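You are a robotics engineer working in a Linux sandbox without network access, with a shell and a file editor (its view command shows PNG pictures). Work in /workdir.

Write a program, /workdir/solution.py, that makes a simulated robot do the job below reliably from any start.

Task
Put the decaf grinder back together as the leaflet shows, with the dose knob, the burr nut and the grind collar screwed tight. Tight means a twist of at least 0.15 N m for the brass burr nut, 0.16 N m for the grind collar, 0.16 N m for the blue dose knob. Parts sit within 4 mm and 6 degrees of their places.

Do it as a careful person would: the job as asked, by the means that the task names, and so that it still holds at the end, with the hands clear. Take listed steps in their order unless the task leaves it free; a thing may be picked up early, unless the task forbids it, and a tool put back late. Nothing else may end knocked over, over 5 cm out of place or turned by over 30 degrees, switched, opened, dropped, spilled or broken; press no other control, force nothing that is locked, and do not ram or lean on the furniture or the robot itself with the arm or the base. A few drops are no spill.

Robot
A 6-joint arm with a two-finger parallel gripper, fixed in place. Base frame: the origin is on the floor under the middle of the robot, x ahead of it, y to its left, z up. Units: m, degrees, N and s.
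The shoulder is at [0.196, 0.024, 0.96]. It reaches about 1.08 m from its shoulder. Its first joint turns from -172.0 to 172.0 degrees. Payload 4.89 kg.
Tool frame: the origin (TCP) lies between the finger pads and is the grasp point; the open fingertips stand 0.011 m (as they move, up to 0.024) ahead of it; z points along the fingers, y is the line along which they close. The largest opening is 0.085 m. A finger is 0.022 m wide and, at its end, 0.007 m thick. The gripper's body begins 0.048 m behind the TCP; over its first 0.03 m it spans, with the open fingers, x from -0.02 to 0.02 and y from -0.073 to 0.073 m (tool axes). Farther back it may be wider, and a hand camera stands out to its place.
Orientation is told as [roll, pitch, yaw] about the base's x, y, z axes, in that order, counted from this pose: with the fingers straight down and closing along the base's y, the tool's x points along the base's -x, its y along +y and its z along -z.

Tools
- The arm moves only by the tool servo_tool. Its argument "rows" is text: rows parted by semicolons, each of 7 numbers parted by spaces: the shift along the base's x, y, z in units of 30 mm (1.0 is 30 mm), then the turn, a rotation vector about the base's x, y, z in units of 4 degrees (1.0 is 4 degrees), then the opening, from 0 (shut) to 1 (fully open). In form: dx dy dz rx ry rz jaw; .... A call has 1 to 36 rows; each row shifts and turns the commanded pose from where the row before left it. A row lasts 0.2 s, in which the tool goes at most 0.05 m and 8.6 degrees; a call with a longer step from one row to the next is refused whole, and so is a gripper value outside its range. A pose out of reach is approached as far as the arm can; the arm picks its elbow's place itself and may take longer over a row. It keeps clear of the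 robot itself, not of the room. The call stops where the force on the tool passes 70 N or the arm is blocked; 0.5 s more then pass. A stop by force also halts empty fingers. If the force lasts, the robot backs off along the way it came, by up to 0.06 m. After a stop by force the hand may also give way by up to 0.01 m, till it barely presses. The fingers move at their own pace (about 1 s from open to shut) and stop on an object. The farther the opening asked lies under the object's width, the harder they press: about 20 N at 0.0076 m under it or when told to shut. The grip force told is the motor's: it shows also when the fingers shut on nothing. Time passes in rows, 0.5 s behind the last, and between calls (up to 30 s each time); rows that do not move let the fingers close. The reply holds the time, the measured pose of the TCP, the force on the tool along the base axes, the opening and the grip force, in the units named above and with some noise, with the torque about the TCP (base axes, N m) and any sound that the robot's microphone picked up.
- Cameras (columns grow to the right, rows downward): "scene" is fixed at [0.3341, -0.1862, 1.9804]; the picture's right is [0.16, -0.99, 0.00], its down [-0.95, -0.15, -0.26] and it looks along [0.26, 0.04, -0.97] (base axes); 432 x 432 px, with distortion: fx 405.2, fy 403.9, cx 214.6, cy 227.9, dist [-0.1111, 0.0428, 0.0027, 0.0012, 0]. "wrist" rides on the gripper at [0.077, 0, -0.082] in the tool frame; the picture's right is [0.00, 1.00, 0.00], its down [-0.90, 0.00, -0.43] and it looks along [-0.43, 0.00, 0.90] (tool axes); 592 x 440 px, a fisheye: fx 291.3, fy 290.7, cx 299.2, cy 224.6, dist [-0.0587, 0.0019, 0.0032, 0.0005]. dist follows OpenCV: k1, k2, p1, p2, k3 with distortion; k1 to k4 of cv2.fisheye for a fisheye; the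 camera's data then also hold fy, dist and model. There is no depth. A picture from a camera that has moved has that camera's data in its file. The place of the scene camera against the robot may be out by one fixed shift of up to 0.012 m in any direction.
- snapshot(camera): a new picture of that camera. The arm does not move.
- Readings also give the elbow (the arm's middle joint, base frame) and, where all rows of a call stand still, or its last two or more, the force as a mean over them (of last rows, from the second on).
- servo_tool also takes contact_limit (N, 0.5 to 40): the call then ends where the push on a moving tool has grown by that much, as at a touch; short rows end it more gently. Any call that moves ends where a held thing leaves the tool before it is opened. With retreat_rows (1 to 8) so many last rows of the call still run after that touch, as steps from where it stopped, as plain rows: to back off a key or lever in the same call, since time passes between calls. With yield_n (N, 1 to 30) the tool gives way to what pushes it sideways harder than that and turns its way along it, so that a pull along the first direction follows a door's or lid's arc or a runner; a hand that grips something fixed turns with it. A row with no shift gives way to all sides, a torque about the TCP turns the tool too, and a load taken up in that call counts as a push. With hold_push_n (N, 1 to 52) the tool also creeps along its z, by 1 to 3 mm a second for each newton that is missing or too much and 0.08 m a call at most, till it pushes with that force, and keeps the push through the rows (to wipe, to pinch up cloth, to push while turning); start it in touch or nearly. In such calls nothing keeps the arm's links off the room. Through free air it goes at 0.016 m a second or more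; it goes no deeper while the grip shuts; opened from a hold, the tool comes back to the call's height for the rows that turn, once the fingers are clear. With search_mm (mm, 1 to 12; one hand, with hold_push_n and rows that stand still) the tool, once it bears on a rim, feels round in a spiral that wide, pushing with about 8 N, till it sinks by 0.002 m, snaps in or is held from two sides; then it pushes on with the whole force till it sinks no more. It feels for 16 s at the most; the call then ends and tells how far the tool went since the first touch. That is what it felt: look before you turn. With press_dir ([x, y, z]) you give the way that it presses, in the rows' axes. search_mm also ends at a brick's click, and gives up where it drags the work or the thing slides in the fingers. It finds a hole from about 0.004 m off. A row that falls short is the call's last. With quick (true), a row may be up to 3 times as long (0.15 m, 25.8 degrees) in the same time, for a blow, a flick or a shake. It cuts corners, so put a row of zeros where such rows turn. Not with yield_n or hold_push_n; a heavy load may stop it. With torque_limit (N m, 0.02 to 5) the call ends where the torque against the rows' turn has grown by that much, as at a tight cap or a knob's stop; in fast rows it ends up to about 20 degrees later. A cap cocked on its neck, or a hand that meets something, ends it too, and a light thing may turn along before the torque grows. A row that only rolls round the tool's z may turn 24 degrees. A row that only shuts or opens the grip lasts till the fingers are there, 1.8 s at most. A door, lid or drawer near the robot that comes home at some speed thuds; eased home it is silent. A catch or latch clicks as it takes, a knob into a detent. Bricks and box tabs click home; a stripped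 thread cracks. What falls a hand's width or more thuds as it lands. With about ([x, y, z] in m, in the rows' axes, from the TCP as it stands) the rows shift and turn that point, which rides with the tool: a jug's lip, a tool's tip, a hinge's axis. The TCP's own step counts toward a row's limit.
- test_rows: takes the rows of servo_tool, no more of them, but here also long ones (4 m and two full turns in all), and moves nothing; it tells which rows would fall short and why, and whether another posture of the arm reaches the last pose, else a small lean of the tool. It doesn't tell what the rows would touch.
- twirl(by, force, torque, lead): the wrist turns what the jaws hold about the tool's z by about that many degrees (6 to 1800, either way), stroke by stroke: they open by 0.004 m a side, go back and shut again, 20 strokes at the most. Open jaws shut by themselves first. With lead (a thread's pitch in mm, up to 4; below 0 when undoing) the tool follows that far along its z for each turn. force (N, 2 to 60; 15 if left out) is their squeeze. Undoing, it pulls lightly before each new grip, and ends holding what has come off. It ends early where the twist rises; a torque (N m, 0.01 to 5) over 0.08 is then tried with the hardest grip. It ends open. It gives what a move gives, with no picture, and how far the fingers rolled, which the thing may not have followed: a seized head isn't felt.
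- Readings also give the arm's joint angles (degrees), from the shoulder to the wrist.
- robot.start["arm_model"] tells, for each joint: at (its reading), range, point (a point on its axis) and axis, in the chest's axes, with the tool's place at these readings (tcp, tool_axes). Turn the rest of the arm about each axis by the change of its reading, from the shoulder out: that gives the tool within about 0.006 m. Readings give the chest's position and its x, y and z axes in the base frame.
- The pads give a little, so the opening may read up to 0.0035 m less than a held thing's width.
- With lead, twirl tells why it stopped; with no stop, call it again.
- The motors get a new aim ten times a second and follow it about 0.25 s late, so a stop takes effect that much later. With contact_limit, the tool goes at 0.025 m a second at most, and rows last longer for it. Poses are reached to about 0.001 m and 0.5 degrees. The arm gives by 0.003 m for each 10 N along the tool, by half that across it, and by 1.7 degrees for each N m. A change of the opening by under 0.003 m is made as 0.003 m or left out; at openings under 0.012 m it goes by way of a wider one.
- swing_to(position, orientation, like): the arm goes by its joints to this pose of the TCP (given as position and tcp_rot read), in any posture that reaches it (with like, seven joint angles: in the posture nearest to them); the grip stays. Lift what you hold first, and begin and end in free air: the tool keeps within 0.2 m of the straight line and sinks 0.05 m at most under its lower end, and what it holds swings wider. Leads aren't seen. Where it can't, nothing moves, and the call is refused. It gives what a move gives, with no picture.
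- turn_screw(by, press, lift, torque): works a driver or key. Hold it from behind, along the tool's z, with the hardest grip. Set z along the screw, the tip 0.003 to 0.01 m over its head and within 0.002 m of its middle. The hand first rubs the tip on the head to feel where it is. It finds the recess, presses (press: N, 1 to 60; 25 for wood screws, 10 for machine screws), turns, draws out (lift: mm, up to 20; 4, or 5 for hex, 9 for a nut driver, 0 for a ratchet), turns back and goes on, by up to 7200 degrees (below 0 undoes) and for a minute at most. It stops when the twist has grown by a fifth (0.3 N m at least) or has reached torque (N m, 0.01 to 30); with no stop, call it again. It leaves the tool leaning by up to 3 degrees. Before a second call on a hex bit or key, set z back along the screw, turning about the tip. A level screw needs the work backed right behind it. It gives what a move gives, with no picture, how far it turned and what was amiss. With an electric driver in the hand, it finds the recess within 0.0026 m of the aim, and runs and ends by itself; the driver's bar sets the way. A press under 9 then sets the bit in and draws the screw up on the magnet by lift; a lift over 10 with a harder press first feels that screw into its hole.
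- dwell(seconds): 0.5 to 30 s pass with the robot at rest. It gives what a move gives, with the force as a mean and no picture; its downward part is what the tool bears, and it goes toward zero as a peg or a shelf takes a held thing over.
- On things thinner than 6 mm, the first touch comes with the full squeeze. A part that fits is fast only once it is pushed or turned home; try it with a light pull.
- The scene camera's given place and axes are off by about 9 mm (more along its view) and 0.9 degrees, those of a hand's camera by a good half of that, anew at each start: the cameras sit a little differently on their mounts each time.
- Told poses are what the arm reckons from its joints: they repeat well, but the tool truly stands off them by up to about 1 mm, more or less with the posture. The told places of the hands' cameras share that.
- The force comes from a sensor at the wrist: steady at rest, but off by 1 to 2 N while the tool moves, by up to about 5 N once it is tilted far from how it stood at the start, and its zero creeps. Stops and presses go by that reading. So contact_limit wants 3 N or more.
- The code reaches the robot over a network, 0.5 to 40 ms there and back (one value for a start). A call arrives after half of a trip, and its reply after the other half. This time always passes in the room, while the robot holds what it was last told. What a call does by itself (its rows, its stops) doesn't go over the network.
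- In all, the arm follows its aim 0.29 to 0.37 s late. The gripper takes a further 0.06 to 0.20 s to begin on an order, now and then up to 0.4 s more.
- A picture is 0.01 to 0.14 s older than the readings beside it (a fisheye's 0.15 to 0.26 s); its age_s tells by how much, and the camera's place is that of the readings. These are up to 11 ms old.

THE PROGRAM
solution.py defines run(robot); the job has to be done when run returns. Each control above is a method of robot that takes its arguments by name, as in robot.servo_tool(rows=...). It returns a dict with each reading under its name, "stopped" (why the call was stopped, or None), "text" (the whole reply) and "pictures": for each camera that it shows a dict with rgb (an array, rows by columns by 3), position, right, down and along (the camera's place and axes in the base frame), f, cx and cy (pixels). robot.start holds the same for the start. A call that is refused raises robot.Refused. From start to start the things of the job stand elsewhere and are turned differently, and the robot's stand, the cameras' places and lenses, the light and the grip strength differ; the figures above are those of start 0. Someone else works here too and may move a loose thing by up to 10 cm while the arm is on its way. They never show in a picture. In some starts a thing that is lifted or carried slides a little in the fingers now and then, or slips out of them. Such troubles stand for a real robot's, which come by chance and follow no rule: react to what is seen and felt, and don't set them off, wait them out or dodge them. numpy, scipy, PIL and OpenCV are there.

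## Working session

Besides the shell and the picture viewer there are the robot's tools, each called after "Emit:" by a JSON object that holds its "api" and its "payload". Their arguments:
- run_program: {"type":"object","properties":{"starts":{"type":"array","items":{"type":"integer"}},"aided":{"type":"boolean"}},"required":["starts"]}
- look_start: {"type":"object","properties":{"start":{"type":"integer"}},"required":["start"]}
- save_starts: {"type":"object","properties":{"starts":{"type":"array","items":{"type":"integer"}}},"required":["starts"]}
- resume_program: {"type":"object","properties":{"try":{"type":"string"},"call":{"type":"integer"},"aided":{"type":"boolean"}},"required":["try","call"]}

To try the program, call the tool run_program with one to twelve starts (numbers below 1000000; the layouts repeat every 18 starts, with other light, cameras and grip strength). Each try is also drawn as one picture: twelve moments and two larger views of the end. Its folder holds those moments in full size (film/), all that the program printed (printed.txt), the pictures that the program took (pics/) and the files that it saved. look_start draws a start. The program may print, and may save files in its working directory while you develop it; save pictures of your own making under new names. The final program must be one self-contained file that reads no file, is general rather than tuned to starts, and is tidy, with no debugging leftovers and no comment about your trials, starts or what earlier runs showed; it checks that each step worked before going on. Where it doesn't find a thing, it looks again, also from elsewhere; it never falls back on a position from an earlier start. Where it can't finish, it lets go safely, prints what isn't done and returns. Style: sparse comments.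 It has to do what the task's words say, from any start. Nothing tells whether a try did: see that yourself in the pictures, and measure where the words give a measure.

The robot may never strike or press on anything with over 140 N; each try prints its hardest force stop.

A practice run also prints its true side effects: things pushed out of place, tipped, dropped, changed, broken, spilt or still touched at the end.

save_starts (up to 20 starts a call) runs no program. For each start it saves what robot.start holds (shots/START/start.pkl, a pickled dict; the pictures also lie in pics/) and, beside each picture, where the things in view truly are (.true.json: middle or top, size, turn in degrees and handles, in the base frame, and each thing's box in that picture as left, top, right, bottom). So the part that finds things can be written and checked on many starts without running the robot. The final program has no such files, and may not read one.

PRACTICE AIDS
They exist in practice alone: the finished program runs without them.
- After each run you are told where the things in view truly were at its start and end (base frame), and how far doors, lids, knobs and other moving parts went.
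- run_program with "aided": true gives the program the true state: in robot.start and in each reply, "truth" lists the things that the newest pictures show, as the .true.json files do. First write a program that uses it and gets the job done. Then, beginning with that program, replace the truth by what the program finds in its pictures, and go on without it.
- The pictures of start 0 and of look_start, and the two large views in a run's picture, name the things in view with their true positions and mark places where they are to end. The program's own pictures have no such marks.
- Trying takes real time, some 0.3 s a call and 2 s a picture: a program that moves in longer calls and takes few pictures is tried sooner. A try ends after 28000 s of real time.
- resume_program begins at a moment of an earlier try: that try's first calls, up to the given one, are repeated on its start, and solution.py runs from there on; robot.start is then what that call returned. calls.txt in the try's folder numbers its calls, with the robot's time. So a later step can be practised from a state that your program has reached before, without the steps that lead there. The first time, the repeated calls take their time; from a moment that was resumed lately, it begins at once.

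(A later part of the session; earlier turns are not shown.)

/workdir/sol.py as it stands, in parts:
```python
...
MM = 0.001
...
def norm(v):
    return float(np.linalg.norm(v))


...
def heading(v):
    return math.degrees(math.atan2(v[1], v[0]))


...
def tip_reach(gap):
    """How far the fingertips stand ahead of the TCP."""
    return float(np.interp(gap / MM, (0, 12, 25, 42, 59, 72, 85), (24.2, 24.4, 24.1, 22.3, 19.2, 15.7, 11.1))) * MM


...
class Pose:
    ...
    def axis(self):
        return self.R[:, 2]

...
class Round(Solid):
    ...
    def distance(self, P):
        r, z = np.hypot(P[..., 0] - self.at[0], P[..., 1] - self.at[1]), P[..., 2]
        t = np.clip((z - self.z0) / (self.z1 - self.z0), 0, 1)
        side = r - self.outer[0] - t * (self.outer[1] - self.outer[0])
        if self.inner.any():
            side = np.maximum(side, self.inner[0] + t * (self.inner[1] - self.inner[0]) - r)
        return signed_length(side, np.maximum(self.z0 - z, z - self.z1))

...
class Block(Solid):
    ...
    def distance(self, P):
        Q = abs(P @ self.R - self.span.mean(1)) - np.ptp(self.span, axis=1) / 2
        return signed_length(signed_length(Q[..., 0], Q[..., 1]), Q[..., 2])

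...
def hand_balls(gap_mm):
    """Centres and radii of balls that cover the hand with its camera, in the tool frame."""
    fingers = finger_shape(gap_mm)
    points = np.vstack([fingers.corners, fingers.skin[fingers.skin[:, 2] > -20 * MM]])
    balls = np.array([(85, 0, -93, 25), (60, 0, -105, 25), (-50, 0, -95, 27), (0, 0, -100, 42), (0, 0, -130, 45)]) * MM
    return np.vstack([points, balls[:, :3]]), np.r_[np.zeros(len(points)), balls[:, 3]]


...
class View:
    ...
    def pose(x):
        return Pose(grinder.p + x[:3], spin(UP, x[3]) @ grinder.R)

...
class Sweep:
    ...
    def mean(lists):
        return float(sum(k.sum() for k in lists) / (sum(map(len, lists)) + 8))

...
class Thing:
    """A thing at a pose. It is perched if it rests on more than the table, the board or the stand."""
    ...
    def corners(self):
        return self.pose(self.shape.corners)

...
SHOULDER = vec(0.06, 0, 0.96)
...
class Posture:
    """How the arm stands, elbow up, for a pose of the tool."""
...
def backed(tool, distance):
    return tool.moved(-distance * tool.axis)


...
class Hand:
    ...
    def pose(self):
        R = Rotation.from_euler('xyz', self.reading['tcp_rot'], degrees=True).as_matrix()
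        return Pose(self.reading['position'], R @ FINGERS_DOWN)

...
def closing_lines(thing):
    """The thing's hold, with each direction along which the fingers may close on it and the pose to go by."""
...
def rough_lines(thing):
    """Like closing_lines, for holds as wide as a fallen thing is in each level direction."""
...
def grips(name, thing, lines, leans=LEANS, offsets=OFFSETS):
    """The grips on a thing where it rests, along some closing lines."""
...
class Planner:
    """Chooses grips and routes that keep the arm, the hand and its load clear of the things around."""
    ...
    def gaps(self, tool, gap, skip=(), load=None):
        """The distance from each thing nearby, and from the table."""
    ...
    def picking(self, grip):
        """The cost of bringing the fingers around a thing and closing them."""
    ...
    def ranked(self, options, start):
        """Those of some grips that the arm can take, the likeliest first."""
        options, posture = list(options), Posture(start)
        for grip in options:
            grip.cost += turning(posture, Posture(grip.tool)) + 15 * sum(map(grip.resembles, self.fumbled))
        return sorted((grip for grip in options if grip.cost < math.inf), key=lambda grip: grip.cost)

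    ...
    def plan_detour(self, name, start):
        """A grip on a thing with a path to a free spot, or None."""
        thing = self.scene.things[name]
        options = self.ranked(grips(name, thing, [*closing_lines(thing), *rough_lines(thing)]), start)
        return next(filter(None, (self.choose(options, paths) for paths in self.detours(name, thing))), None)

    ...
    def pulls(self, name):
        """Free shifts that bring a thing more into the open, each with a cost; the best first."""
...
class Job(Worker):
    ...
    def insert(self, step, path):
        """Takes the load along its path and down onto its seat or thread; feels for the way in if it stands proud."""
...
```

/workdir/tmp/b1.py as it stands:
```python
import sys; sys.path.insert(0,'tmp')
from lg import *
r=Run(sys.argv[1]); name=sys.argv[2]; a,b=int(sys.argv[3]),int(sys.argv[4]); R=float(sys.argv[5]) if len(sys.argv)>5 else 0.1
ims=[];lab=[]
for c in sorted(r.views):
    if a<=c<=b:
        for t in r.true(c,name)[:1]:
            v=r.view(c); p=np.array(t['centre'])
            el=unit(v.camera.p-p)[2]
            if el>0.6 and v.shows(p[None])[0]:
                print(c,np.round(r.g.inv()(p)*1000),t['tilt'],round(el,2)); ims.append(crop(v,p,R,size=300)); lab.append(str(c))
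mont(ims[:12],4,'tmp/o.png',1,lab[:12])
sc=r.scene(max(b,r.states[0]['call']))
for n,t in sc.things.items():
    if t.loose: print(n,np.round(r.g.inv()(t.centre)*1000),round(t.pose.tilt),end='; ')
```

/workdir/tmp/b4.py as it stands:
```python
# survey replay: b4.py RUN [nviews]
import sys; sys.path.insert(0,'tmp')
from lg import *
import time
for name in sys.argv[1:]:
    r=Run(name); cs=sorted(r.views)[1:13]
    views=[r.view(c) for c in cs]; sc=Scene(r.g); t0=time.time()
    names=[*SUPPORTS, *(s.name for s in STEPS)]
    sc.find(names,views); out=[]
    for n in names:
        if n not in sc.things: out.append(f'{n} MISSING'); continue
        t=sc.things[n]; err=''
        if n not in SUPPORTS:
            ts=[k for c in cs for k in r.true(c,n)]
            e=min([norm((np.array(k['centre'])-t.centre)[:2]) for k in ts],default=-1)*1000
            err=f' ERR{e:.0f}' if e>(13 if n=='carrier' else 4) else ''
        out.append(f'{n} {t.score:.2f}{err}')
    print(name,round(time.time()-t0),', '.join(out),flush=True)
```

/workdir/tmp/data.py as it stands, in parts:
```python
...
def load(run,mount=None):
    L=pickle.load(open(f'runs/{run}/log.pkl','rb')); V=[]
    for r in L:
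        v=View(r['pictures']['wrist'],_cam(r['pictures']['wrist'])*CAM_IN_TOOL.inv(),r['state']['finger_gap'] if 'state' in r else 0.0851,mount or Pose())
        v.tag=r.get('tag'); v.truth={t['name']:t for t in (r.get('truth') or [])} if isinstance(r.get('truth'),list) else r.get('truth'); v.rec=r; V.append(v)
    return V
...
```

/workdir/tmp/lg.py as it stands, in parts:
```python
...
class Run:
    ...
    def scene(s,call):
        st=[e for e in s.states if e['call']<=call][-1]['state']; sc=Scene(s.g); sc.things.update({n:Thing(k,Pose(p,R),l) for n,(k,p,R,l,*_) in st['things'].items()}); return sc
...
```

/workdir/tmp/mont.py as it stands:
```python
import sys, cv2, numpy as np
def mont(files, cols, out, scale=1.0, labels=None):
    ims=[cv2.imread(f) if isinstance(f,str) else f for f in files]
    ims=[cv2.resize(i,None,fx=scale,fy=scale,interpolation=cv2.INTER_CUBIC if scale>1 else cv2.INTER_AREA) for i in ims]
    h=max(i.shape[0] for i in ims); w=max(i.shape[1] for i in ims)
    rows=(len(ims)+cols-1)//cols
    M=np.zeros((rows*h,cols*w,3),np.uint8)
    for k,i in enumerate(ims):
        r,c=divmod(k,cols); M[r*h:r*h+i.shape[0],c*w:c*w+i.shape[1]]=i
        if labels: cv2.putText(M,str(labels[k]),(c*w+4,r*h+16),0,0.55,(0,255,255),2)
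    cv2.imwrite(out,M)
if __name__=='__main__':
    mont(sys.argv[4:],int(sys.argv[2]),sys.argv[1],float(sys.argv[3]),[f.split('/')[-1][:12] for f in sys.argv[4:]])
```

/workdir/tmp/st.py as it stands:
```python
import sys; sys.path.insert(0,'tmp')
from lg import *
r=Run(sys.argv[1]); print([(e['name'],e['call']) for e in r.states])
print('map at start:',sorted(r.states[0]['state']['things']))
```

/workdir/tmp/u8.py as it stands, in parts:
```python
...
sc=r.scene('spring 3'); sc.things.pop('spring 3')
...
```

Emit:
{"api": "save_starts", "payload": {"starts": [260,261,262,263,264,265,266,267,268,269,270,271,272,273,274,275,276,277,278,279]}}

```text
shots/260: start.pkl, pics/000_scene.true.json, pics/000_wrist.true.json
shots/261: start.pkl, pics/000_scene.true.json, pics/000_wrist.true.json
shots/262: start.pkl, pics/000_scene.true.json, pics/000_wrist.true.json
shots/263: start.pkl, pics/000_scene.true.json, pics/000_wrist.true.json
shots/264: start.pkl, pics/000_scene.true.json, pics/000_wrist.true.json
shots/265: start.pkl, pics/000_scene.true.json, pics/000_wrist.true.json
shots/266: start.pkl, pics/000_scene.true.json, pics/000_wrist.true.json
shots/267: start.pkl, pics/000_scene.true.json, pics/000_wrist.true.json
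shots/268: start.pkl, pics/000_scene.true.json, pics/000_wrist.true.json
shots/269: start.pkl, pics/000_scene.true.json, pics/000_wrist.true.json
shots/270: start.pkl, pics/000_scene.true.json, pics/000_wrist.true.json
shots/271: start.pkl, pics/000_scene.true.json, pics/000_wrist.true.json
shots/272: start.pkl, pics/000_scene.true.json, pics/000_wrist.true.json
shots/273: start.pkl, pics/000_scene.true.json, pics/000_wrist.true.json
shots/274: start.pkl, pics/000_scene.true.json, pics/000_wrist.true.json
shots/275: start.pkl, pics/000_scene.true.json, pics/000_wrist.true.json
shots/276: start.pkl, pics/000_scene.true.json, pics/000_wrist.true.json
shots/277: start.pkl, pics/000_scene.true.json, pics/000_wrist.true.json
shots/278: start.pkl, pics/000_scene.true.json, pics/000_wrist.true.json
shots/279: start.pkl, pics/000_scene.true.json, pics/000_wrist.true.json
```

Emit:
{"api": "save_starts", "payload": {"starts": [280,281,282,283,284,285,286,287,288,289,290,291,292,293,294,295,296,297,298,299]}}

```text
shots/280: start.pkl, pics/000_scene.true.json, pics/000_wrist.true.json
shots/281: start.pkl, pics/000_scene.true.json, pics/000_wrist.true.json
shots/282: start.pkl, pics/000_scene.true.json, pics/000_wrist.true.json
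shots/283: start.pkl, pics/000_scene.true.json, pics/000_wrist.true.json
shots/284: start.pkl, pics/000_scene.true.json, pics/000_wrist.true.json
shots/285: start.pkl, pics/000_scene.true.json, pics/000_wrist.true.json
shots/286: start.pkl, pics/000_scene.true.json, pics/000_wrist.true.json
shots/287: start.pkl, pics/000_scene.true.json, pics/000_wrist.true.json
shots/288: start.pkl, pics/000_scene.true.json, pics/000_wrist.true.json
shots/289: start.pkl, pics/000_scene.true.json, pics/000_wrist.true.json
shots/290: start.pkl, pics/000_scene.true.json, pics/000_wrist.true.json
shots/291: start.pkl, pics/000_scene.true.json, pics/000_wrist.true.json
shots/292: start.pkl, pics/000_scene.true.json, pics/000_wrist.true.json
shots/293: start.pkl, pics/000_scene.true.json, pics/000_wrist.true.json
shots/294: start.pkl, pics/000_scene.true.json, pics/000_wrist.true.json
shots/295: start.pkl, pics/000_scene.true.json, pics/000_wrist.true.json
shots/296: start.pkl, pics/000_scene.true.json, pics/000_wrist.true.json
shots/297: start.pkl, pics/000_scene.true.json, pics/000_wrist.true.json
shots/298: start.pkl, pics/000_scene.true.json, pics/000_wrist.true.json
shots/299: start.pkl, pics/000_scene.true.json, pics/000_wrist.true.json
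```

Emit:
{"api": "save_starts", "payload": {"starts": [300,301,302,303,304,305,306,307,308,309,310,311,312,313,314,315,110,127,105,98]}}

```text
shots/300: start.pkl, pics/000_scene.true.json, pics/000_wrist.true.json
shots/301: start.pkl, pics/000_scene.true.json, pics/000_wrist.true.json
shots/302: start.pkl, pics/000_scene.true.json, pics/000_wrist.true.json
shots/303: start.pkl, pics/000_scene.true.json, pics/000_wrist.true.json
shots/304: start.pkl, pics/000_scene.true.json, pics/000_wrist.true.json
shots/305: start.pkl, pics/000_scene.true.json, pics/000_wrist.true.json
shots/306: start.pkl, pics/000_scene.true.json, pics/000_wrist.true.json
shots/307: start.pkl, pics/000_scene.true.json, pics/000_wrist.true.json
shots/308: start.pkl, pics/000_scene.true.json, pics/000_wrist.true.json
shots/309: start.pkl, pics/000_scene.true.json, pics/000_wrist.true.json
shots/310: start.pkl, pics/000_scene.true.json, pics/000_wrist.true.json
shots/311: start.pkl, pics/000_scene.true.json, pics/000_wrist.true.json
shots/312: start.pkl, pics/000_scene.true.json, pics/000_wrist.true.json
shots/313: start.pkl, pics/000_scene.true.json, pics/000_wrist.true.json
shots/314: start.pkl, pics/000_scene.true.json, pics/000_wrist.true.json
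shots/315: start.pkl, pics/000_scene.true.json, pics/000_wrist.true.json
shots/110: start.pkl, pics/000_scene.true.json, pics/000_wrist.true.json
shots/127: start.pkl, pics/000_scene.true.json, pics/000_wrist.true.json
shots/105: start.pkl, pics/000_scene.true.json, pics/000_wrist.true.json
shots/98: start.pkl, pics/000_scene.true.json, pics/000_wrist.true.json
```

```bash
cd /workdir; cat > tmp/b7.py <<'E'
import sys,glob,os; sys.path.insert(0,'tmp')
from lg import *
rows=[]
for d in glob.glob('shots/*'):
    n=int(d[6:]); im=cv2.imread(d+'/pics/000_wrist.png'); sc=cv2.imread(d+'/pics/000_scene.png')
    g=np.float32(im).mean(2); v,u=np.mgrid[:440,:592]; m=np.hypot(u-296,v-220)<270
    lap=cv2.filter2D(np.float32(im),-1,np.outer([1,-2,1],[1,-2,1])/6.)
    mid=m&(g>60)&(g<220)
    noise=1.48*np.median(abs(lap[mid]))
    gm=np.hypot(cv2.Sobel(g,cv2.CV_32F,1,0),cv2.Sobel(g,cv2.CV_32F,0,1)); g2=cv2.GaussianBlur(g,(0,0),2); gm2=np.hypot(cv2.Sobel(g2,cv2.CV_32F,1,0),cv2.Sobel(g2,cv2.CV_32F,0,1))
    sharp=np.percentile(gm[m],99.5)/np.percentile(gm2[m],99.5)
    c=np.median(im[m],axis=0)+.5; c=im[mid].mean(0)
    rows.append((n,n%18,g[m].mean(),(im.min(2)[m]>=250).mean()*100,noise,sharp,np.log(c[2]/c[0]),np.log(c[1]**2/c[0]/c[2])))
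A=np.array(rows)
for l in range(18):
    k=A[:,1]==l
    A[k,2]/=np.median(A[k,2]); A[k,5]/=np.median(A[k,5]); A[k,6:]-=np.median(A[k,6:],axis=0)
np.set_printoptions(linewidth=200,suppress=True,precision=2)
for j,name in enumerate(['bright','sat','noise','sharp','warm','green'],2):
    o=np.argsort(A[:,j]); print(name,'low',[(int(A[i,0]),round(float(A[i,j]),2)) for i in o[:6]],'med',round(np.median(A[:,j]),2),'high',[(int(A[i,0]),round(float(A[i,j]),2)) for i in o[-8:]])
for n in (110,127,105,98): print(A[A[:,0]==n])
np.save('tmp/cams.npy',A)
E
python3 tmp/b7.py
```

```text
bright low [(214, 0.63), (269, 0.7), (11, 0.73), (211, 0.73), (284, 0.74), (14, 0.77)] med 1.0 high [(247, 1.24), (208, 1.27), (204, 1.31), (224, 1.32), (127, 1.32), (110, 1.32), (278, 1.33), (6, 1.33)]
sat low [(256, 0.0), (277, 0.0), (227, 0.0), (239, 0.0), (264, 0.0), (5, 0.0)] med 0.25 high [(259, 6.55), (247, 7.04), (278, 9.12), (6, 10.94), (15, 14.72), (230, 15.11), (127, 16.5), (110, 25.9)]
noise low [(225, 0.49), (222, 0.49), (105, 0.49), (298, 0.49), (5, 0.49), (310, 0.49)] med 0.74 high [(303, 1.23), (235, 1.23), (212, 1.23), (14, 1.23), (0, 1.23), (219, 1.48), (289, 1.48), (15, 1.48)]
sharp low [(225, 0.8), (208, 0.81), (17, 0.81), (205, 0.82), (245, 0.84), (304, 0.84)] med 1.0 high [(272, 1.17), (240, 1.18), (253, 1.18), (218, 1.18), (295, 1.19), (13, 1.19), (210, 1.2), (291, 1.22)]
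warm low [(205, -0.17), (201, -0.15), (277, -0.14), (210, -0.13), (226, -0.13), (301, -0.12)] med 0.0 high [(207, 0.1), (224, 0.1), (306, 0.11), (291, 0.14), (265, 0.14), (204, 0.15), (257, 0.15), (213, 0.18)]
green low [(269, -0.12), (284, -0.09), (295, -0.06), (267, -0.06), (303, -0.06), (220, -0.06)] med 0.0 high [(277, 0.06), (274, 0.06), (257, 0.07), (15, 0.07), (208, 0.07), (110, 0.08), (310, 0.09), (264, 0.16)]
[[110.     2.     1.32  25.9    0.74   0.99   0.03   0.08]]
[[127.     1.     1.32  16.5    0.99   1.01   0.04   0.05]]
[[105.    15.     1.11   0.53   0.49   0.88  -0.05   0.05]]
[[98.    8.    1.    0.    0.99  0.92 -0.04 -0.05]]
```

```bash
cd /workdir; python3 tmp/a1.py 024_start126 nut 239 362 0.06 | cut -c1-170 | head -24; cp tmp/o.png tmp/o1.png;  python3 tmp/a1.py 024_start132 nut 271 362 0.04 | cut -c1-170 | head -30
```

```text
239 ('dropped', 'nut') c [-1, 0, 231] tilt 0 | true [-12, 432, 7] tilt 0 yaw -49.0
248 ('sight', 'nut') sc 0.43 c [-3, 0, 217] tilt 0 up | true [34, 124, 11] tilt 90 yaw 27.0
250 ('sight', 'nut') sc 0.36 c [-3, 0, 219] tilt 0 up | true [34, 124, 11] tilt 90 yaw 27.0
261 ('sight', 'nut') sc 0.39 c [-3, 0, 219] tilt 0 up | true [34, 124, 11] tilt 90 yaw 27.0
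263 ('sight', 'nut') sc 0.35 c [-3, 0, 219] tilt 0 up | true [34, 124, 11] tilt 90 yaw 27.0
274 ('sight', 'nut') sc 0.39 c [-3, 0, 218] tilt 0 up | true [34, 124, 11] tilt 90 yaw 27.0
276 ('sight', 'nut') sc 0.36 c [-3, 0, 219] tilt 0 up | true [34, 124, 11] tilt 90 yaw 27.0
287 ('search', 'nut') (np.float64(0.46), [-1.0, -2.0, 182.0], 0)
293 ('sight', 'nut') sc 0.50 c [-1, 0, 188] tilt 0 up | true [34, 124, 11] tilt 90 yaw 27.0
295 ('sight', 'nut') sc 0.48 c [-1, 0, 188] tilt 0 up | true [34, 124, 11] tilt 90 yaw 27.0
298 ('gripped', 'nut') c [-1, 0, 188] tilt 0 | true [34, 124, 11] tilt 90 yaw 27.0
300 ('hover', 'nut') c [-1, 0, 227] tilt 0 | true [34, 124, 11] tilt 90 yaw 27.0
    307 {'contact_limit': 4} [0, 0, 244] [0, 0, -15] [0.5, 0.6, -2.9] 21.2 stopped in row 3: the force on the tool changed by
307 ('lowered', 'nut') c [0, 0, 223] tilt 0 | true [34, 124, 11] tilt 90 yaw 27.0
308 ('searched', 'nut') c [0, 0, 186] tilt 0 | true [34, 124, 11] tilt 90 yaw 27.0
310 ('twirled', 'nut') c [-2, 0, 186] tilt 1 | true [34, 124, 11] tilt 90 yaw 27.0
311 ('twirled', 'nut') c [0, 0, 186] tilt 0 | true [34, 124, 11] tilt 90 yaw 27.0
312 ('twirled', 'nut') c [1, 0, 186] tilt 1 | true [34, 124, 11] tilt 90 yaw 27.0
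313 ('twirled', 'nut') c [0, 0, 186] tilt 1 | true [34, 124, 11] tilt 90 yaw 27.0
314 ('twirled', 'nut') c [-1, 0, 186] tilt 2 | true [34, 124, 11] tilt 90 yaw 27.0
315 ('twirled', 'nut') c [-1, -1, 186] tilt 1 | true [34, 124, 11] tilt 90 yaw 27.0
316 ('twirled', 'nut') c [1, 0, 186] tilt 2 | true [34, 124, 11] tilt 90 yaw 27.0
317 ('twirled', 'nut') c [0, 0, 187] tilt 2 | true [34, 124, 11] tilt 90 yaw 27.0
318 ('twirled', 'nut') c [-1, 0, 186] tilt 2 | true [34, 124, 11] tilt 90 yaw 27.0
271 ('dropped', 'nut') c [0, 1, 231] tilt 0 | true [94, 245, 8] tilt 0 yaw 75.0
280 ('sight', 'nut') sc 0.44 c [-1, 0, 214] tilt 0 up | true [-1, 316, 8] tilt 0 yaw 61.0
282 ('sight', 'nut') sc 0.36 c [-1, 0, 217] tilt 0 up | true [-1, 316, 8] tilt 0 yaw 61.0
294 ('sight', 'nut') sc 0.45 c [-1, 0, 214] tilt 0 up | true [-1, 316, 8] tilt 0 yaw 61.0
296 ('sight', 'nut') sc 0.40 c [-1, 0, 214] tilt 0 up | true [-1, 316, 8] tilt 0 yaw 61.0
307 ('sight', 'nut') sc 0.44 c [-1, -1, 215] tilt 0 up | true [-1, 316, 8] tilt 0 yaw 61.0
309 ('sight', 'nut') sc 0.38 c [-1, -1, 215] tilt 0 up | true [-1, 316, 8] tilt 0 yaw 61.0
320 ('search', 'nut') None
336 ('search', 'nut') (np.float64(0.74), [-2.0, 317.0, 0.0], 0)
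342 ('sight', 'nut') sc 0.83 c [-1, 316, 6] tilt 0 | true [-1, 316, 8] tilt 0 yaw 61.0
345 ('sight', 'nut') sc 0.73 c [-1, 316, 6] tilt 0 | true [-1, 316, 8] tilt 0 yaw 61.0
348 ('gripped', 'nut') c [0, 316, 6] tilt 0 | true [0, 316, 8] tilt 0 yaw 61.0
350 ('hover', 'nut') c [0, 0, 228] tilt 0 | true [0, -1, 228] tilt 0 yaw 31.0
    352 {'contact_limit': 4} [0, 0, 231] [-1, 0, 60] [0.7, -0.9, 0.5] 20.8 stopped in row 5: the force on the tool changed by
352 ('lowered', 'nut') c [0, 0, 210] tilt 0 | true [0, -1, 228] tilt 0 yaw 31.0
354 ('twirled', 'nut') c [0, -1, 207] tilt 1 | true [0, -1, 228] tilt 0 yaw 31.0
355 ('twirled', 'nut') c [0, -1, 204] tilt 1 | true [0, -1, 228] tilt 0 yaw 31.0
356 ('twirled', 'nut') c [0, -1, 203] tilt 1 | true [0, -1, 228] tilt 0 yaw 31.0
    357 {'by': 400, 'force': 40, 'torque': 0.22, 'lead': 0.1} [0, -1, 224] [0, -1, -112] [0.5, -0.1, -0.5] 31.6 the twist at the wrist rose to the torque asked fo
357 ('twirled', 'nut') c [0, -1, 203] tilt 1 | true [0, -1, 228] tilt 0 yaw 31.0
360 ('seen', 'nut') sc 0.45 c [0, -1, 202] tilt 0 | true [0, -1, 203] tilt 0 yaw 27.0
```

View /workdir/tmp/o1.png

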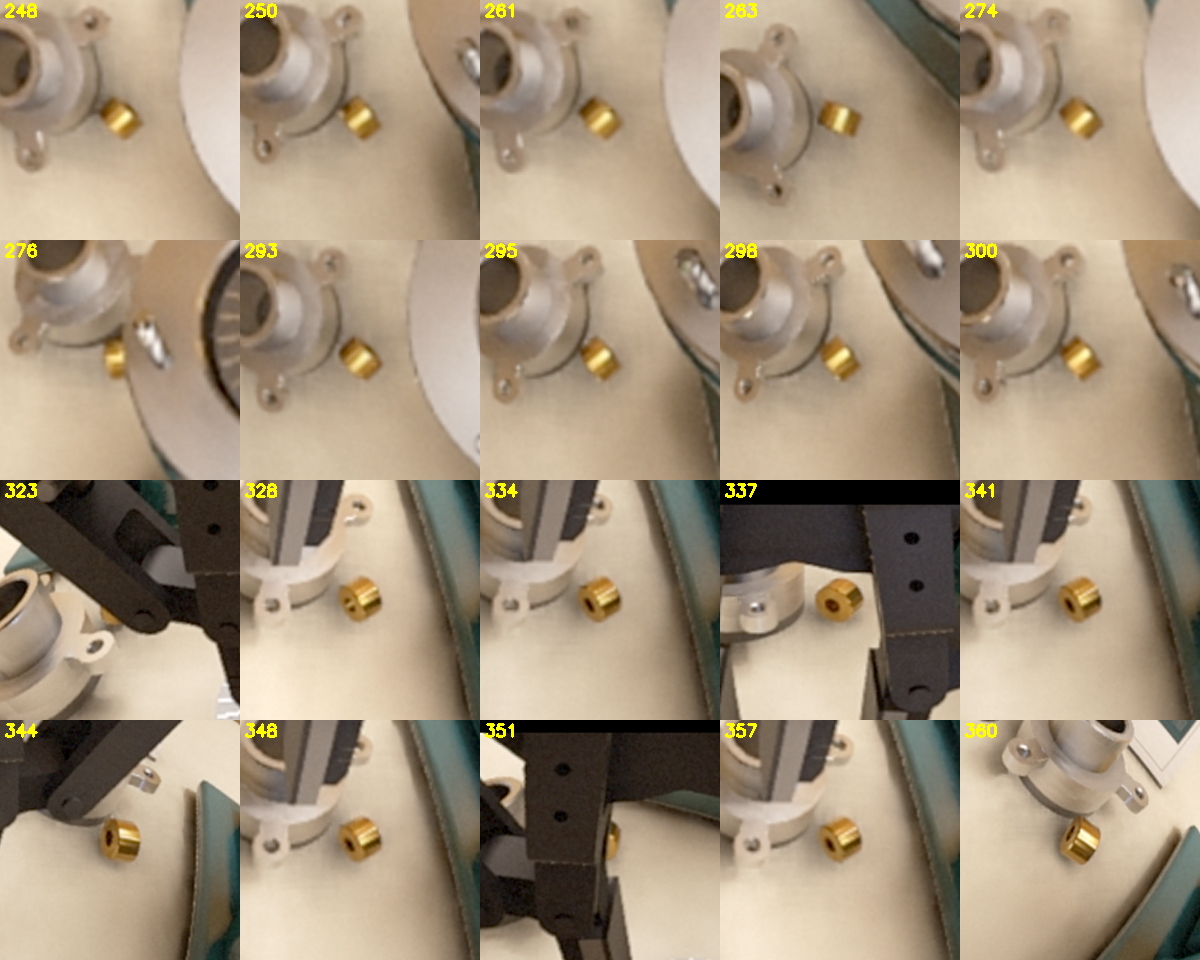

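```bash
cd /workdir; python3 tmp/st.py 024_start128; python3 tmp/a1.py 024_start128 carrier 1937 1992 0.08 | cut -c1-170 | head -24; python3 tmp/b1.py 024_start128 carrier 1937 1992 | tail -9; cp tmp/o.png tmp/o1.png; echo; python3 tmp/a1.py 024_start128 hopper 2156 2400 0.12 | cut -c1-170 | head -24
```

```text
[('pan', 27), ('star', 49), ('sweeper', 214), ('knob', 574), ('ring', 593), ('doser lid', 665), ('burr', 717), ('nut', 734), ('spring 1', 776), ('spring 2', 1410), ('spring 3', 1434), ('carrier', 1927), ('collar', 1991), ('pin', 2013), ('hopper', 2148)]
map at start: ['board', 'burr', 'carrier', 'collar', 'doser lid', 'grinder', 'guard', 'hopper', 'hopper lid', 'knob', 'leaflet', 'nut', 'pan', 'pin', 'plate', 'ring', 'spring 1', 'spring 2', 'spring 3', 'stand', 'star', 'sweeper', 'wall']
1937 ('dropped', 'carrier') c [10, 21, 251] tilt 0 | true [-100, 400, 28] tilt 0 yaw -45.0
1946 ('search', 'carrier') (np.float64(0.4), [-124.0, 102.0, 43.0], 76)
1952 ('sight', 'carrier') sc 0.11 c [-115, 73, 41] tilt 83 up | true [-238, 133, 28] tilt 90 yaw 121.0
1952 ('search', 'carrier') (np.float64(0.38), [-115.0, 108.0, 35.0], 83)
1958 ('sight', 'carrier') sc 0.14 c [-108, 76, 20] tilt 83 up | true [-238, 133, 28] tilt 90 yaw 121.0
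1958 ('search', 'carrier') None
1974 ('search', 'carrier') None
1990 ('search', 'carrier') None
1990 ('failed', 'carrier') 
1960 [-238.  133.   28.] 90 1.0
1962 [-238.  133.   28.] 90 0.81
1974 [-238.  133.   28.] 90 0.79
1976 [-238.  133.   28.] 90 0.98
1978 [-238.  133.   28.] 90 0.76
1980 [-238.  133.   28.] 90 0.73
1984 [-238.  133.   28.] 90 0.77
1990 [-238.  133.   28.] 90 0.83
hopper lid [ 126. -404.   13.] 0; collar [ 71. 311.  29.] 0; hopper [ 109. -186.   51.] 0; stand [ 107. -185.    6.] 0; board [-202.  252.   11.] 0; pin [-252.  111.   22.] 0; 
2156 ('dropped', 'hopper') c [100, -110, 210] tilt 0 | true [107, -186, 56] tilt 0 yaw -75.0
2165 ('search', 'hopper') None
2181 ('search', 'hopper') (np.float64(0.52), [139.0, -132.0, 13.0], 60)
2187 ('sight', 'hopper') sc 0.49 c [177, -150, 38] tilt 61 | true [176, -150, 39] tilt 61 yaw 22.0
2195 ('search', 'hopper') None
2211 ('search', 'hopper') None
2213 ('sight', 'hopper') sc 0.47 c [178, -151, 38] tilt 61 | true [176, -150, 39] tilt 61 yaw 22.0
2221 ('search', 'hopper') None
2237 ('search', 'hopper') None
2239 ('sight', 'hopper') sc 0.52 c [178, -151, 38] tilt 61 | true [176, -150, 39] tilt 61 yaw 22.0
2247 ('search', 'hopper') None
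2263 ('search', 'hopper') None
2265 ('sight', 'hopper') sc 0.49 c [178, -151, 38] tilt 61 | true [176, -150, 39] tilt 61 yaw 22.0
2273 ('search', 'hopper') None
2289 ('search', 'hopper') None
2291 ('sight', 'hopper') sc 0.46 c [177, -151, 38] tilt 61 | true [176, -150, 39] tilt 61 yaw 22.0
2299 ('search', 'hopper') None
2315 ('search', 'hopper') None
2317 ('sight', 'hopper') sc 0.49 c [178, -151, 38] tilt 61 | true [176, -150, 39] tilt 61 yaw 22.0
2325 ('search', 'hopper') None
2341 ('search', 'hopper') None
2343 ('sight', 'hopper') sc 0.49 c [178, -151, 38] tilt 61 | true [176, -150, 39] tilt 61 yaw 22.0
2351 ('search', 'hopper') None
2367 ('search', 'hopper') None
```

View /workdir/tmp/o1.png

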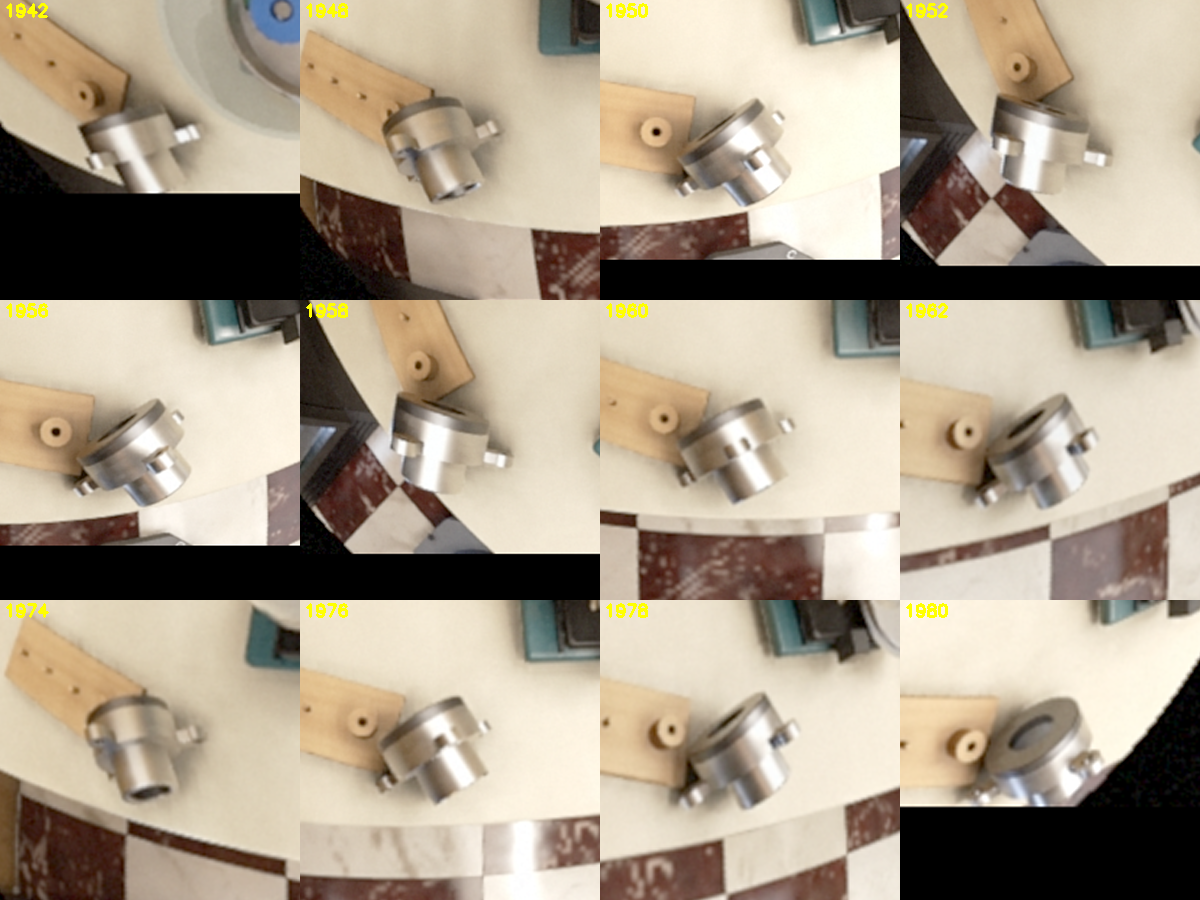

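View /workdir/tmp/o.png

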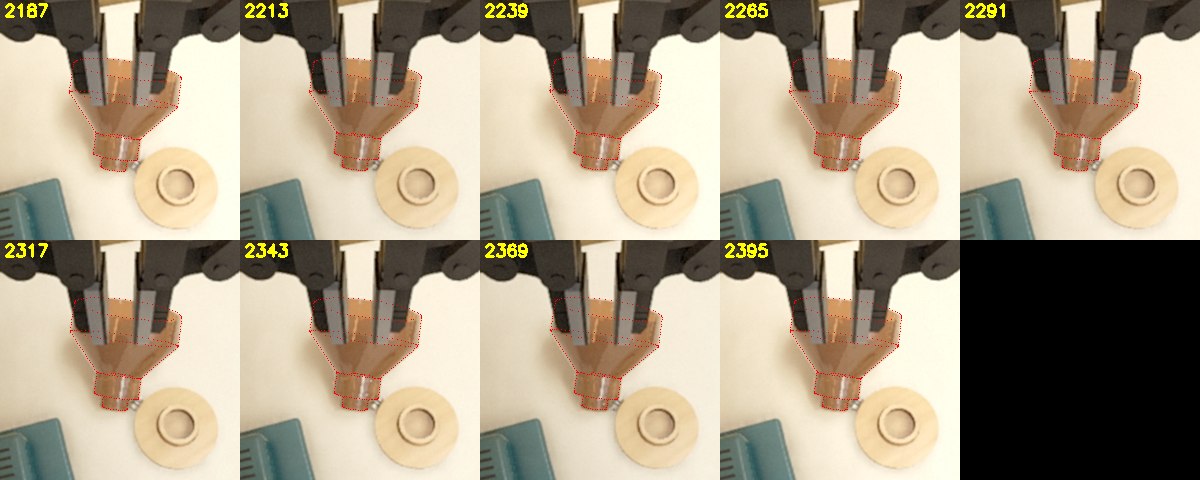

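```bash
cd /workdir; cat > tmp/b8.py <<'E'
import sys,time; sys.path.insert(0,'tmp')
from lg import *
r=Run('024_start128'); sc=r.scene(2187); e=[e for e in r.notes if e['call']==2187][0]
th=sc.things['hopper']=Thing('hopper',Pose(*e['values']['pose'])); pl=Planner(sc); start=Pose(*r.views[2187]['tool'])
print(th.centre,norm((th.centre-SHOULDER)[:2]),heading(th.pose.axis),heading(th.centre-SHOULDER),r.g.p,r.g.yaw)
for nm,lines in (('closing',list(closing_lines(th))),('rough',list(rough_lines(th)))):
    al=list(grips('hopper',th,lines)); op=pl.ranked(al,start); ok=[g for g in op if pl.picking(g)<math.inf]
    print(nm,len(lines),len(al),len(op),len(ok))
    for g in ok[:5]: print('  ',round(g.cost),g.tool.axis.round(2),g.tool.R[:,1].round(2),g.load.hold.width)
print(pl.pulls('hopper')[:3], th.corners[:,2].max()-sc.table)
t=time.time(); print(pl.plan_detour('hopper',start),time.time()-t)
E
python3 tmp/b8.py
```

```text
[ 0.99722143 -0.15023916  0.77714972] 0.9491869268826313 -26.02597156668108 -9.107188556309731 [ 8.20094832e-01 -2.32569954e-04  7.39186357e-01] 0.027224992125126704
closing 10 2640 484 0
rough 2 140 44 0
[(np.float64(85.42294878272753), array([-0.04330127,  0.025     ,  0.        ])), (np.float64(90.83069279952937), array([-0.03535534,  0.03535534,  0.        ])), (np.float64(92.9061880563784), array([-0.02414815,  0.00647048,  0.        ]))] 0.1101416575842602
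None 1.7818500995635986
```

```bash
cd /workdir; cat >> tmp/b8.py <<'E'
for g in op[:44:2]:
    load,width=g.load,g.load.hold.width; o=[]
    for gap, back, least in ((g.opening, 0, 0.8), (g.opening, 0.02, 0.8), (load.hold.most, 0, 0)):
        points, radii = hand_balls(round(gap / MM))
        o.append(round(1000*(load.distance(points + (0, 0, tip_reach(width) - tip_reach(gap) - back)) - radii).min(),1))
    d,h=pl.gaps(g.tool,g.opening,['hopper'])
    print(round(g.cost),g.tool.axis.round(2),g.tool.R[:,0].round(2),round(g.opening*1000),[float(k) for k in o],{k:round(v*1000) for k,v in d.items()},round(h*1000),[Posture(k).sound for k in (backed(g.tool,0.02),backed(g.tool,0.045))])
E
python3 tmp/b8.py | tail -22 | cut -c1-200
```

```text
41 [ 0.22 -0.13 -0.97] [-0.84  0.48 -0.26] 63 [7.0, 8.5, 2.4] {'grinder': -1, 'plate': 25, 'wall': 25, 'stand': 13, 'burr': 21, 'nut': 18, 'collar': -22} 23 [np.True_, np.True_]
43 [ 0.43 -0.25 -0.87] [-0.75  0.43 -0.5 ] 63 [5.1, 12.6, 0.4] {'grinder': -41, 'plate': 25, 'wall': 25, 'stand': 14, 'ring': 5, 'burr': -21, 'nut': -5, 'spring 2': 25, 'collar': -54} 22 [np.True_, np
45 [ 0.22 -0.13 -0.97] [-0.84  0.48 -0.26] 63 [2.3, 3.2, -1.0] {'grinder': 2, 'plate': 25, 'wall': 25, 'stand': 15, 'burr': 23, 'nut': 21, 'collar': -21} 23 [np.True_, np.True_]
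45 [ 0.22 -0.13 -0.97] [-0.84  0.48 -0.26] 63 [8.6, 13.8, 3.6] {'grinder': -4, 'plate': 25, 'wall': 25, 'stand': 12, 'burr': 20, 'nut': 16, 'collar': -23} 23 [np.True_, np.True_]
46 [ 0.32 -0.19 -0.93] [-0.8   0.46 -0.37] 63 [2.2, 5.2, -0.9] {'grinder': -27, 'plate': 25, 'wall': 25, 'stand': 15, 'burr': 0, 'nut': 1, 'collar': -44} 23 [np.True_, np.True_]
47 [ 0.75 -0.43 -0.5 ] [-0.43  0.25 -0.87] 63 [1.4, 11.3, -1.3] {'grinder': -68, 'plate': -25, 'wall': 25, 'stand': 15, 'pan': -20, 'knob': 6, 'ring': -41, 'burr': -43, 'nut': -10, 'spring 2': 9, 'col
47 [ 0.43 -0.25 -0.87] [-0.75  0.43 -0.5 ] 56 [1.8, 10.1, 0.4] {'grinder': -41, 'plate': 25, 'wall': 25, 'stand': 15, 'ring': 5, 'burr': -21, 'nut': -5, 'spring 2': 25, 'collar': -54} 21 [np.True_, np
48 [ 0.22 -0.13 -0.97] [-0.84  0.48 -0.26] 63 [-0.5, 0.1, -1.1] {'grinder': 4, 'plate': 25, 'wall': 25, 'stand': 16, 'burr': 24, 'nut': 22, 'collar': -20} 23 [np.True_, np.True_]
49 [ 0.61 -0.35 -0.71] [-0.61  0.35 -0.71] 63 [-0.9, 10.2, -1.2] {'grinder': -43, 'plate': 5, 'wall': 25, 'stand': 16, 'pan': 25, 'knob': -10, 'ring': -45, 'burr': -23, 'nut': -18, 'collar': -63} 22 [
49 [ 0.22 -0.13 -0.97] [-0.84  0.48 -0.26] 56 [-0.9, 0.3, -1.0] {'grinder': 2, 'plate': 25, 'wall': 25, 'stand': 16, 'burr': 23, 'nut': 21, 'collar': -21} 21 [np.True_, np.True_]
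50 [ 0.43 -0.25 -0.87] [-0.75  0.43 -0.5 ] 63 [-1.3, 4.0, -1.4] {'grinder': -42, 'plate': 25, 'wall': 25, 'stand': 16, 'ring': 11, 'burr': -22, 'nut': -6, 'spring 2': 25, 'collar': -55} 22 [np.True_, 
50 [ 0.22 -0.13 -0.97] [ 0.84 -0.48  0.26] 56 [3.8, 5.7, 2.4] {'grinder': -1, 'plate': 25, 'wall': 25, 'stand': 15, 'burr': 21, 'nut': 18, 'collar': -22} 21 [np.True_, np.True_]
50 [ 0.32 -0.19 -0.93] [-0.8   0.46 -0.37] 56 [-1.1, 2.4, -0.9] {'grinder': -27, 'plate': 25, 'wall': 25, 'stand': 16, 'burr': 0, 'nut': 1, 'collar': -44} 21 [np.True_, np.True_]
51 [ 0.75 -0.43 -0.5 ] [-0.43  0.25 -0.87] 63 [6.1, 12.8, 1.5] {'grinder': -68, 'plate': -28, 'wall': 25, 'stand': 13, 'pan': -20, 'knob': 5, 'ring': -40, 'burr': -41, 'nut': -8, 'spring 2': 8, 'colla
52 [ 0.43 -0.25 -0.87] [ 0.75 -0.43  0.5 ] 56 [1.8, 10.1, 0.4] {'grinder': -41, 'plate': 25, 'wall': 25, 'stand': 15, 'ring': 5, 'burr': -21, 'nut': -5, 'spring 2': 25, 'collar': -54} 21 [np.True_, np
52 [ 0.22 -0.13 -0.97] [-0.84  0.48 -0.26] 56 [-1.2, -1.3, -1.1] {'grinder': 4, 'plate': 25, 'wall': 25, 'stand': 16, 'burr': 24, 'nut': 22, 'collar': -20} 21 [np.True_, np.True_]
53 [ 0.32 -0.19 -0.93] [-0.8   0.46 -0.37] 56 [-1.1, -0.8, -1.4] {'grinder': -25, 'plate': 25, 'wall': 25, 'stand': 16, 'burr': 0, 'nut': 2, 'collar': -43} 21 [np.True_, np.True_]
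53 [ 0.75 -0.43 -0.5 ] [-0.43  0.25 -0.87] 63 [8.7, 14.2, 3.7] {'grinder': -67, 'plate': -29, 'wall': 25, 'stand': 12, 'pan': -20, 'knob': 4, 'ring': -38, 'burr': -40, 'nut': -7, 'spring 2': 7, 'colla
54 [ 0.22 -0.13 -0.97] [ 0.84 -0.48  0.26] 56 [5.1, 10.8, 3.6] {'grinder': -4, 'plate': 25, 'wall': 25, 'stand': 14, 'burr': 20, 'nut': 16, 'collar': -23} 21 [np.True_, np.True_]
54 [ 0.43 -0.25 -0.87] [ 0.75 -0.43  0.5 ] 63 [-1.3, 4.0, -1.4] {'grinder': -42, 'plate': 25, 'wall': 25, 'stand': 16, 'ring': 11, 'burr': -22, 'nut': -6, 'spring 2': 25, 'collar': -55} 22 [np.True_, 
56 [ 0.43 -0.25 -0.87] [ 0.75 -0.43  0.5 ] 56 [-1.0, 4.5, -1.3] {'grinder': -42, 'plate': 25, 'wall': 25, 'stand': 16, 'ring': 9, 'burr': -21, 'nut': -6, 'spring 2': 25, 'collar': -55} 21 [np.True_, n
57 [ 0.75 -0.43 -0.5 ] [-0.43  0.25 -0.87] 56 [5.2, 11.3, 3.7] {'grinder': -67, 'plate': -29, 'wall': 25, 'stand': 15, 'pan': -20, 'knob': 4, 'ring': -38, 'burr': -40, 'nut': -7, 'spring 2': 7, 'colla
```

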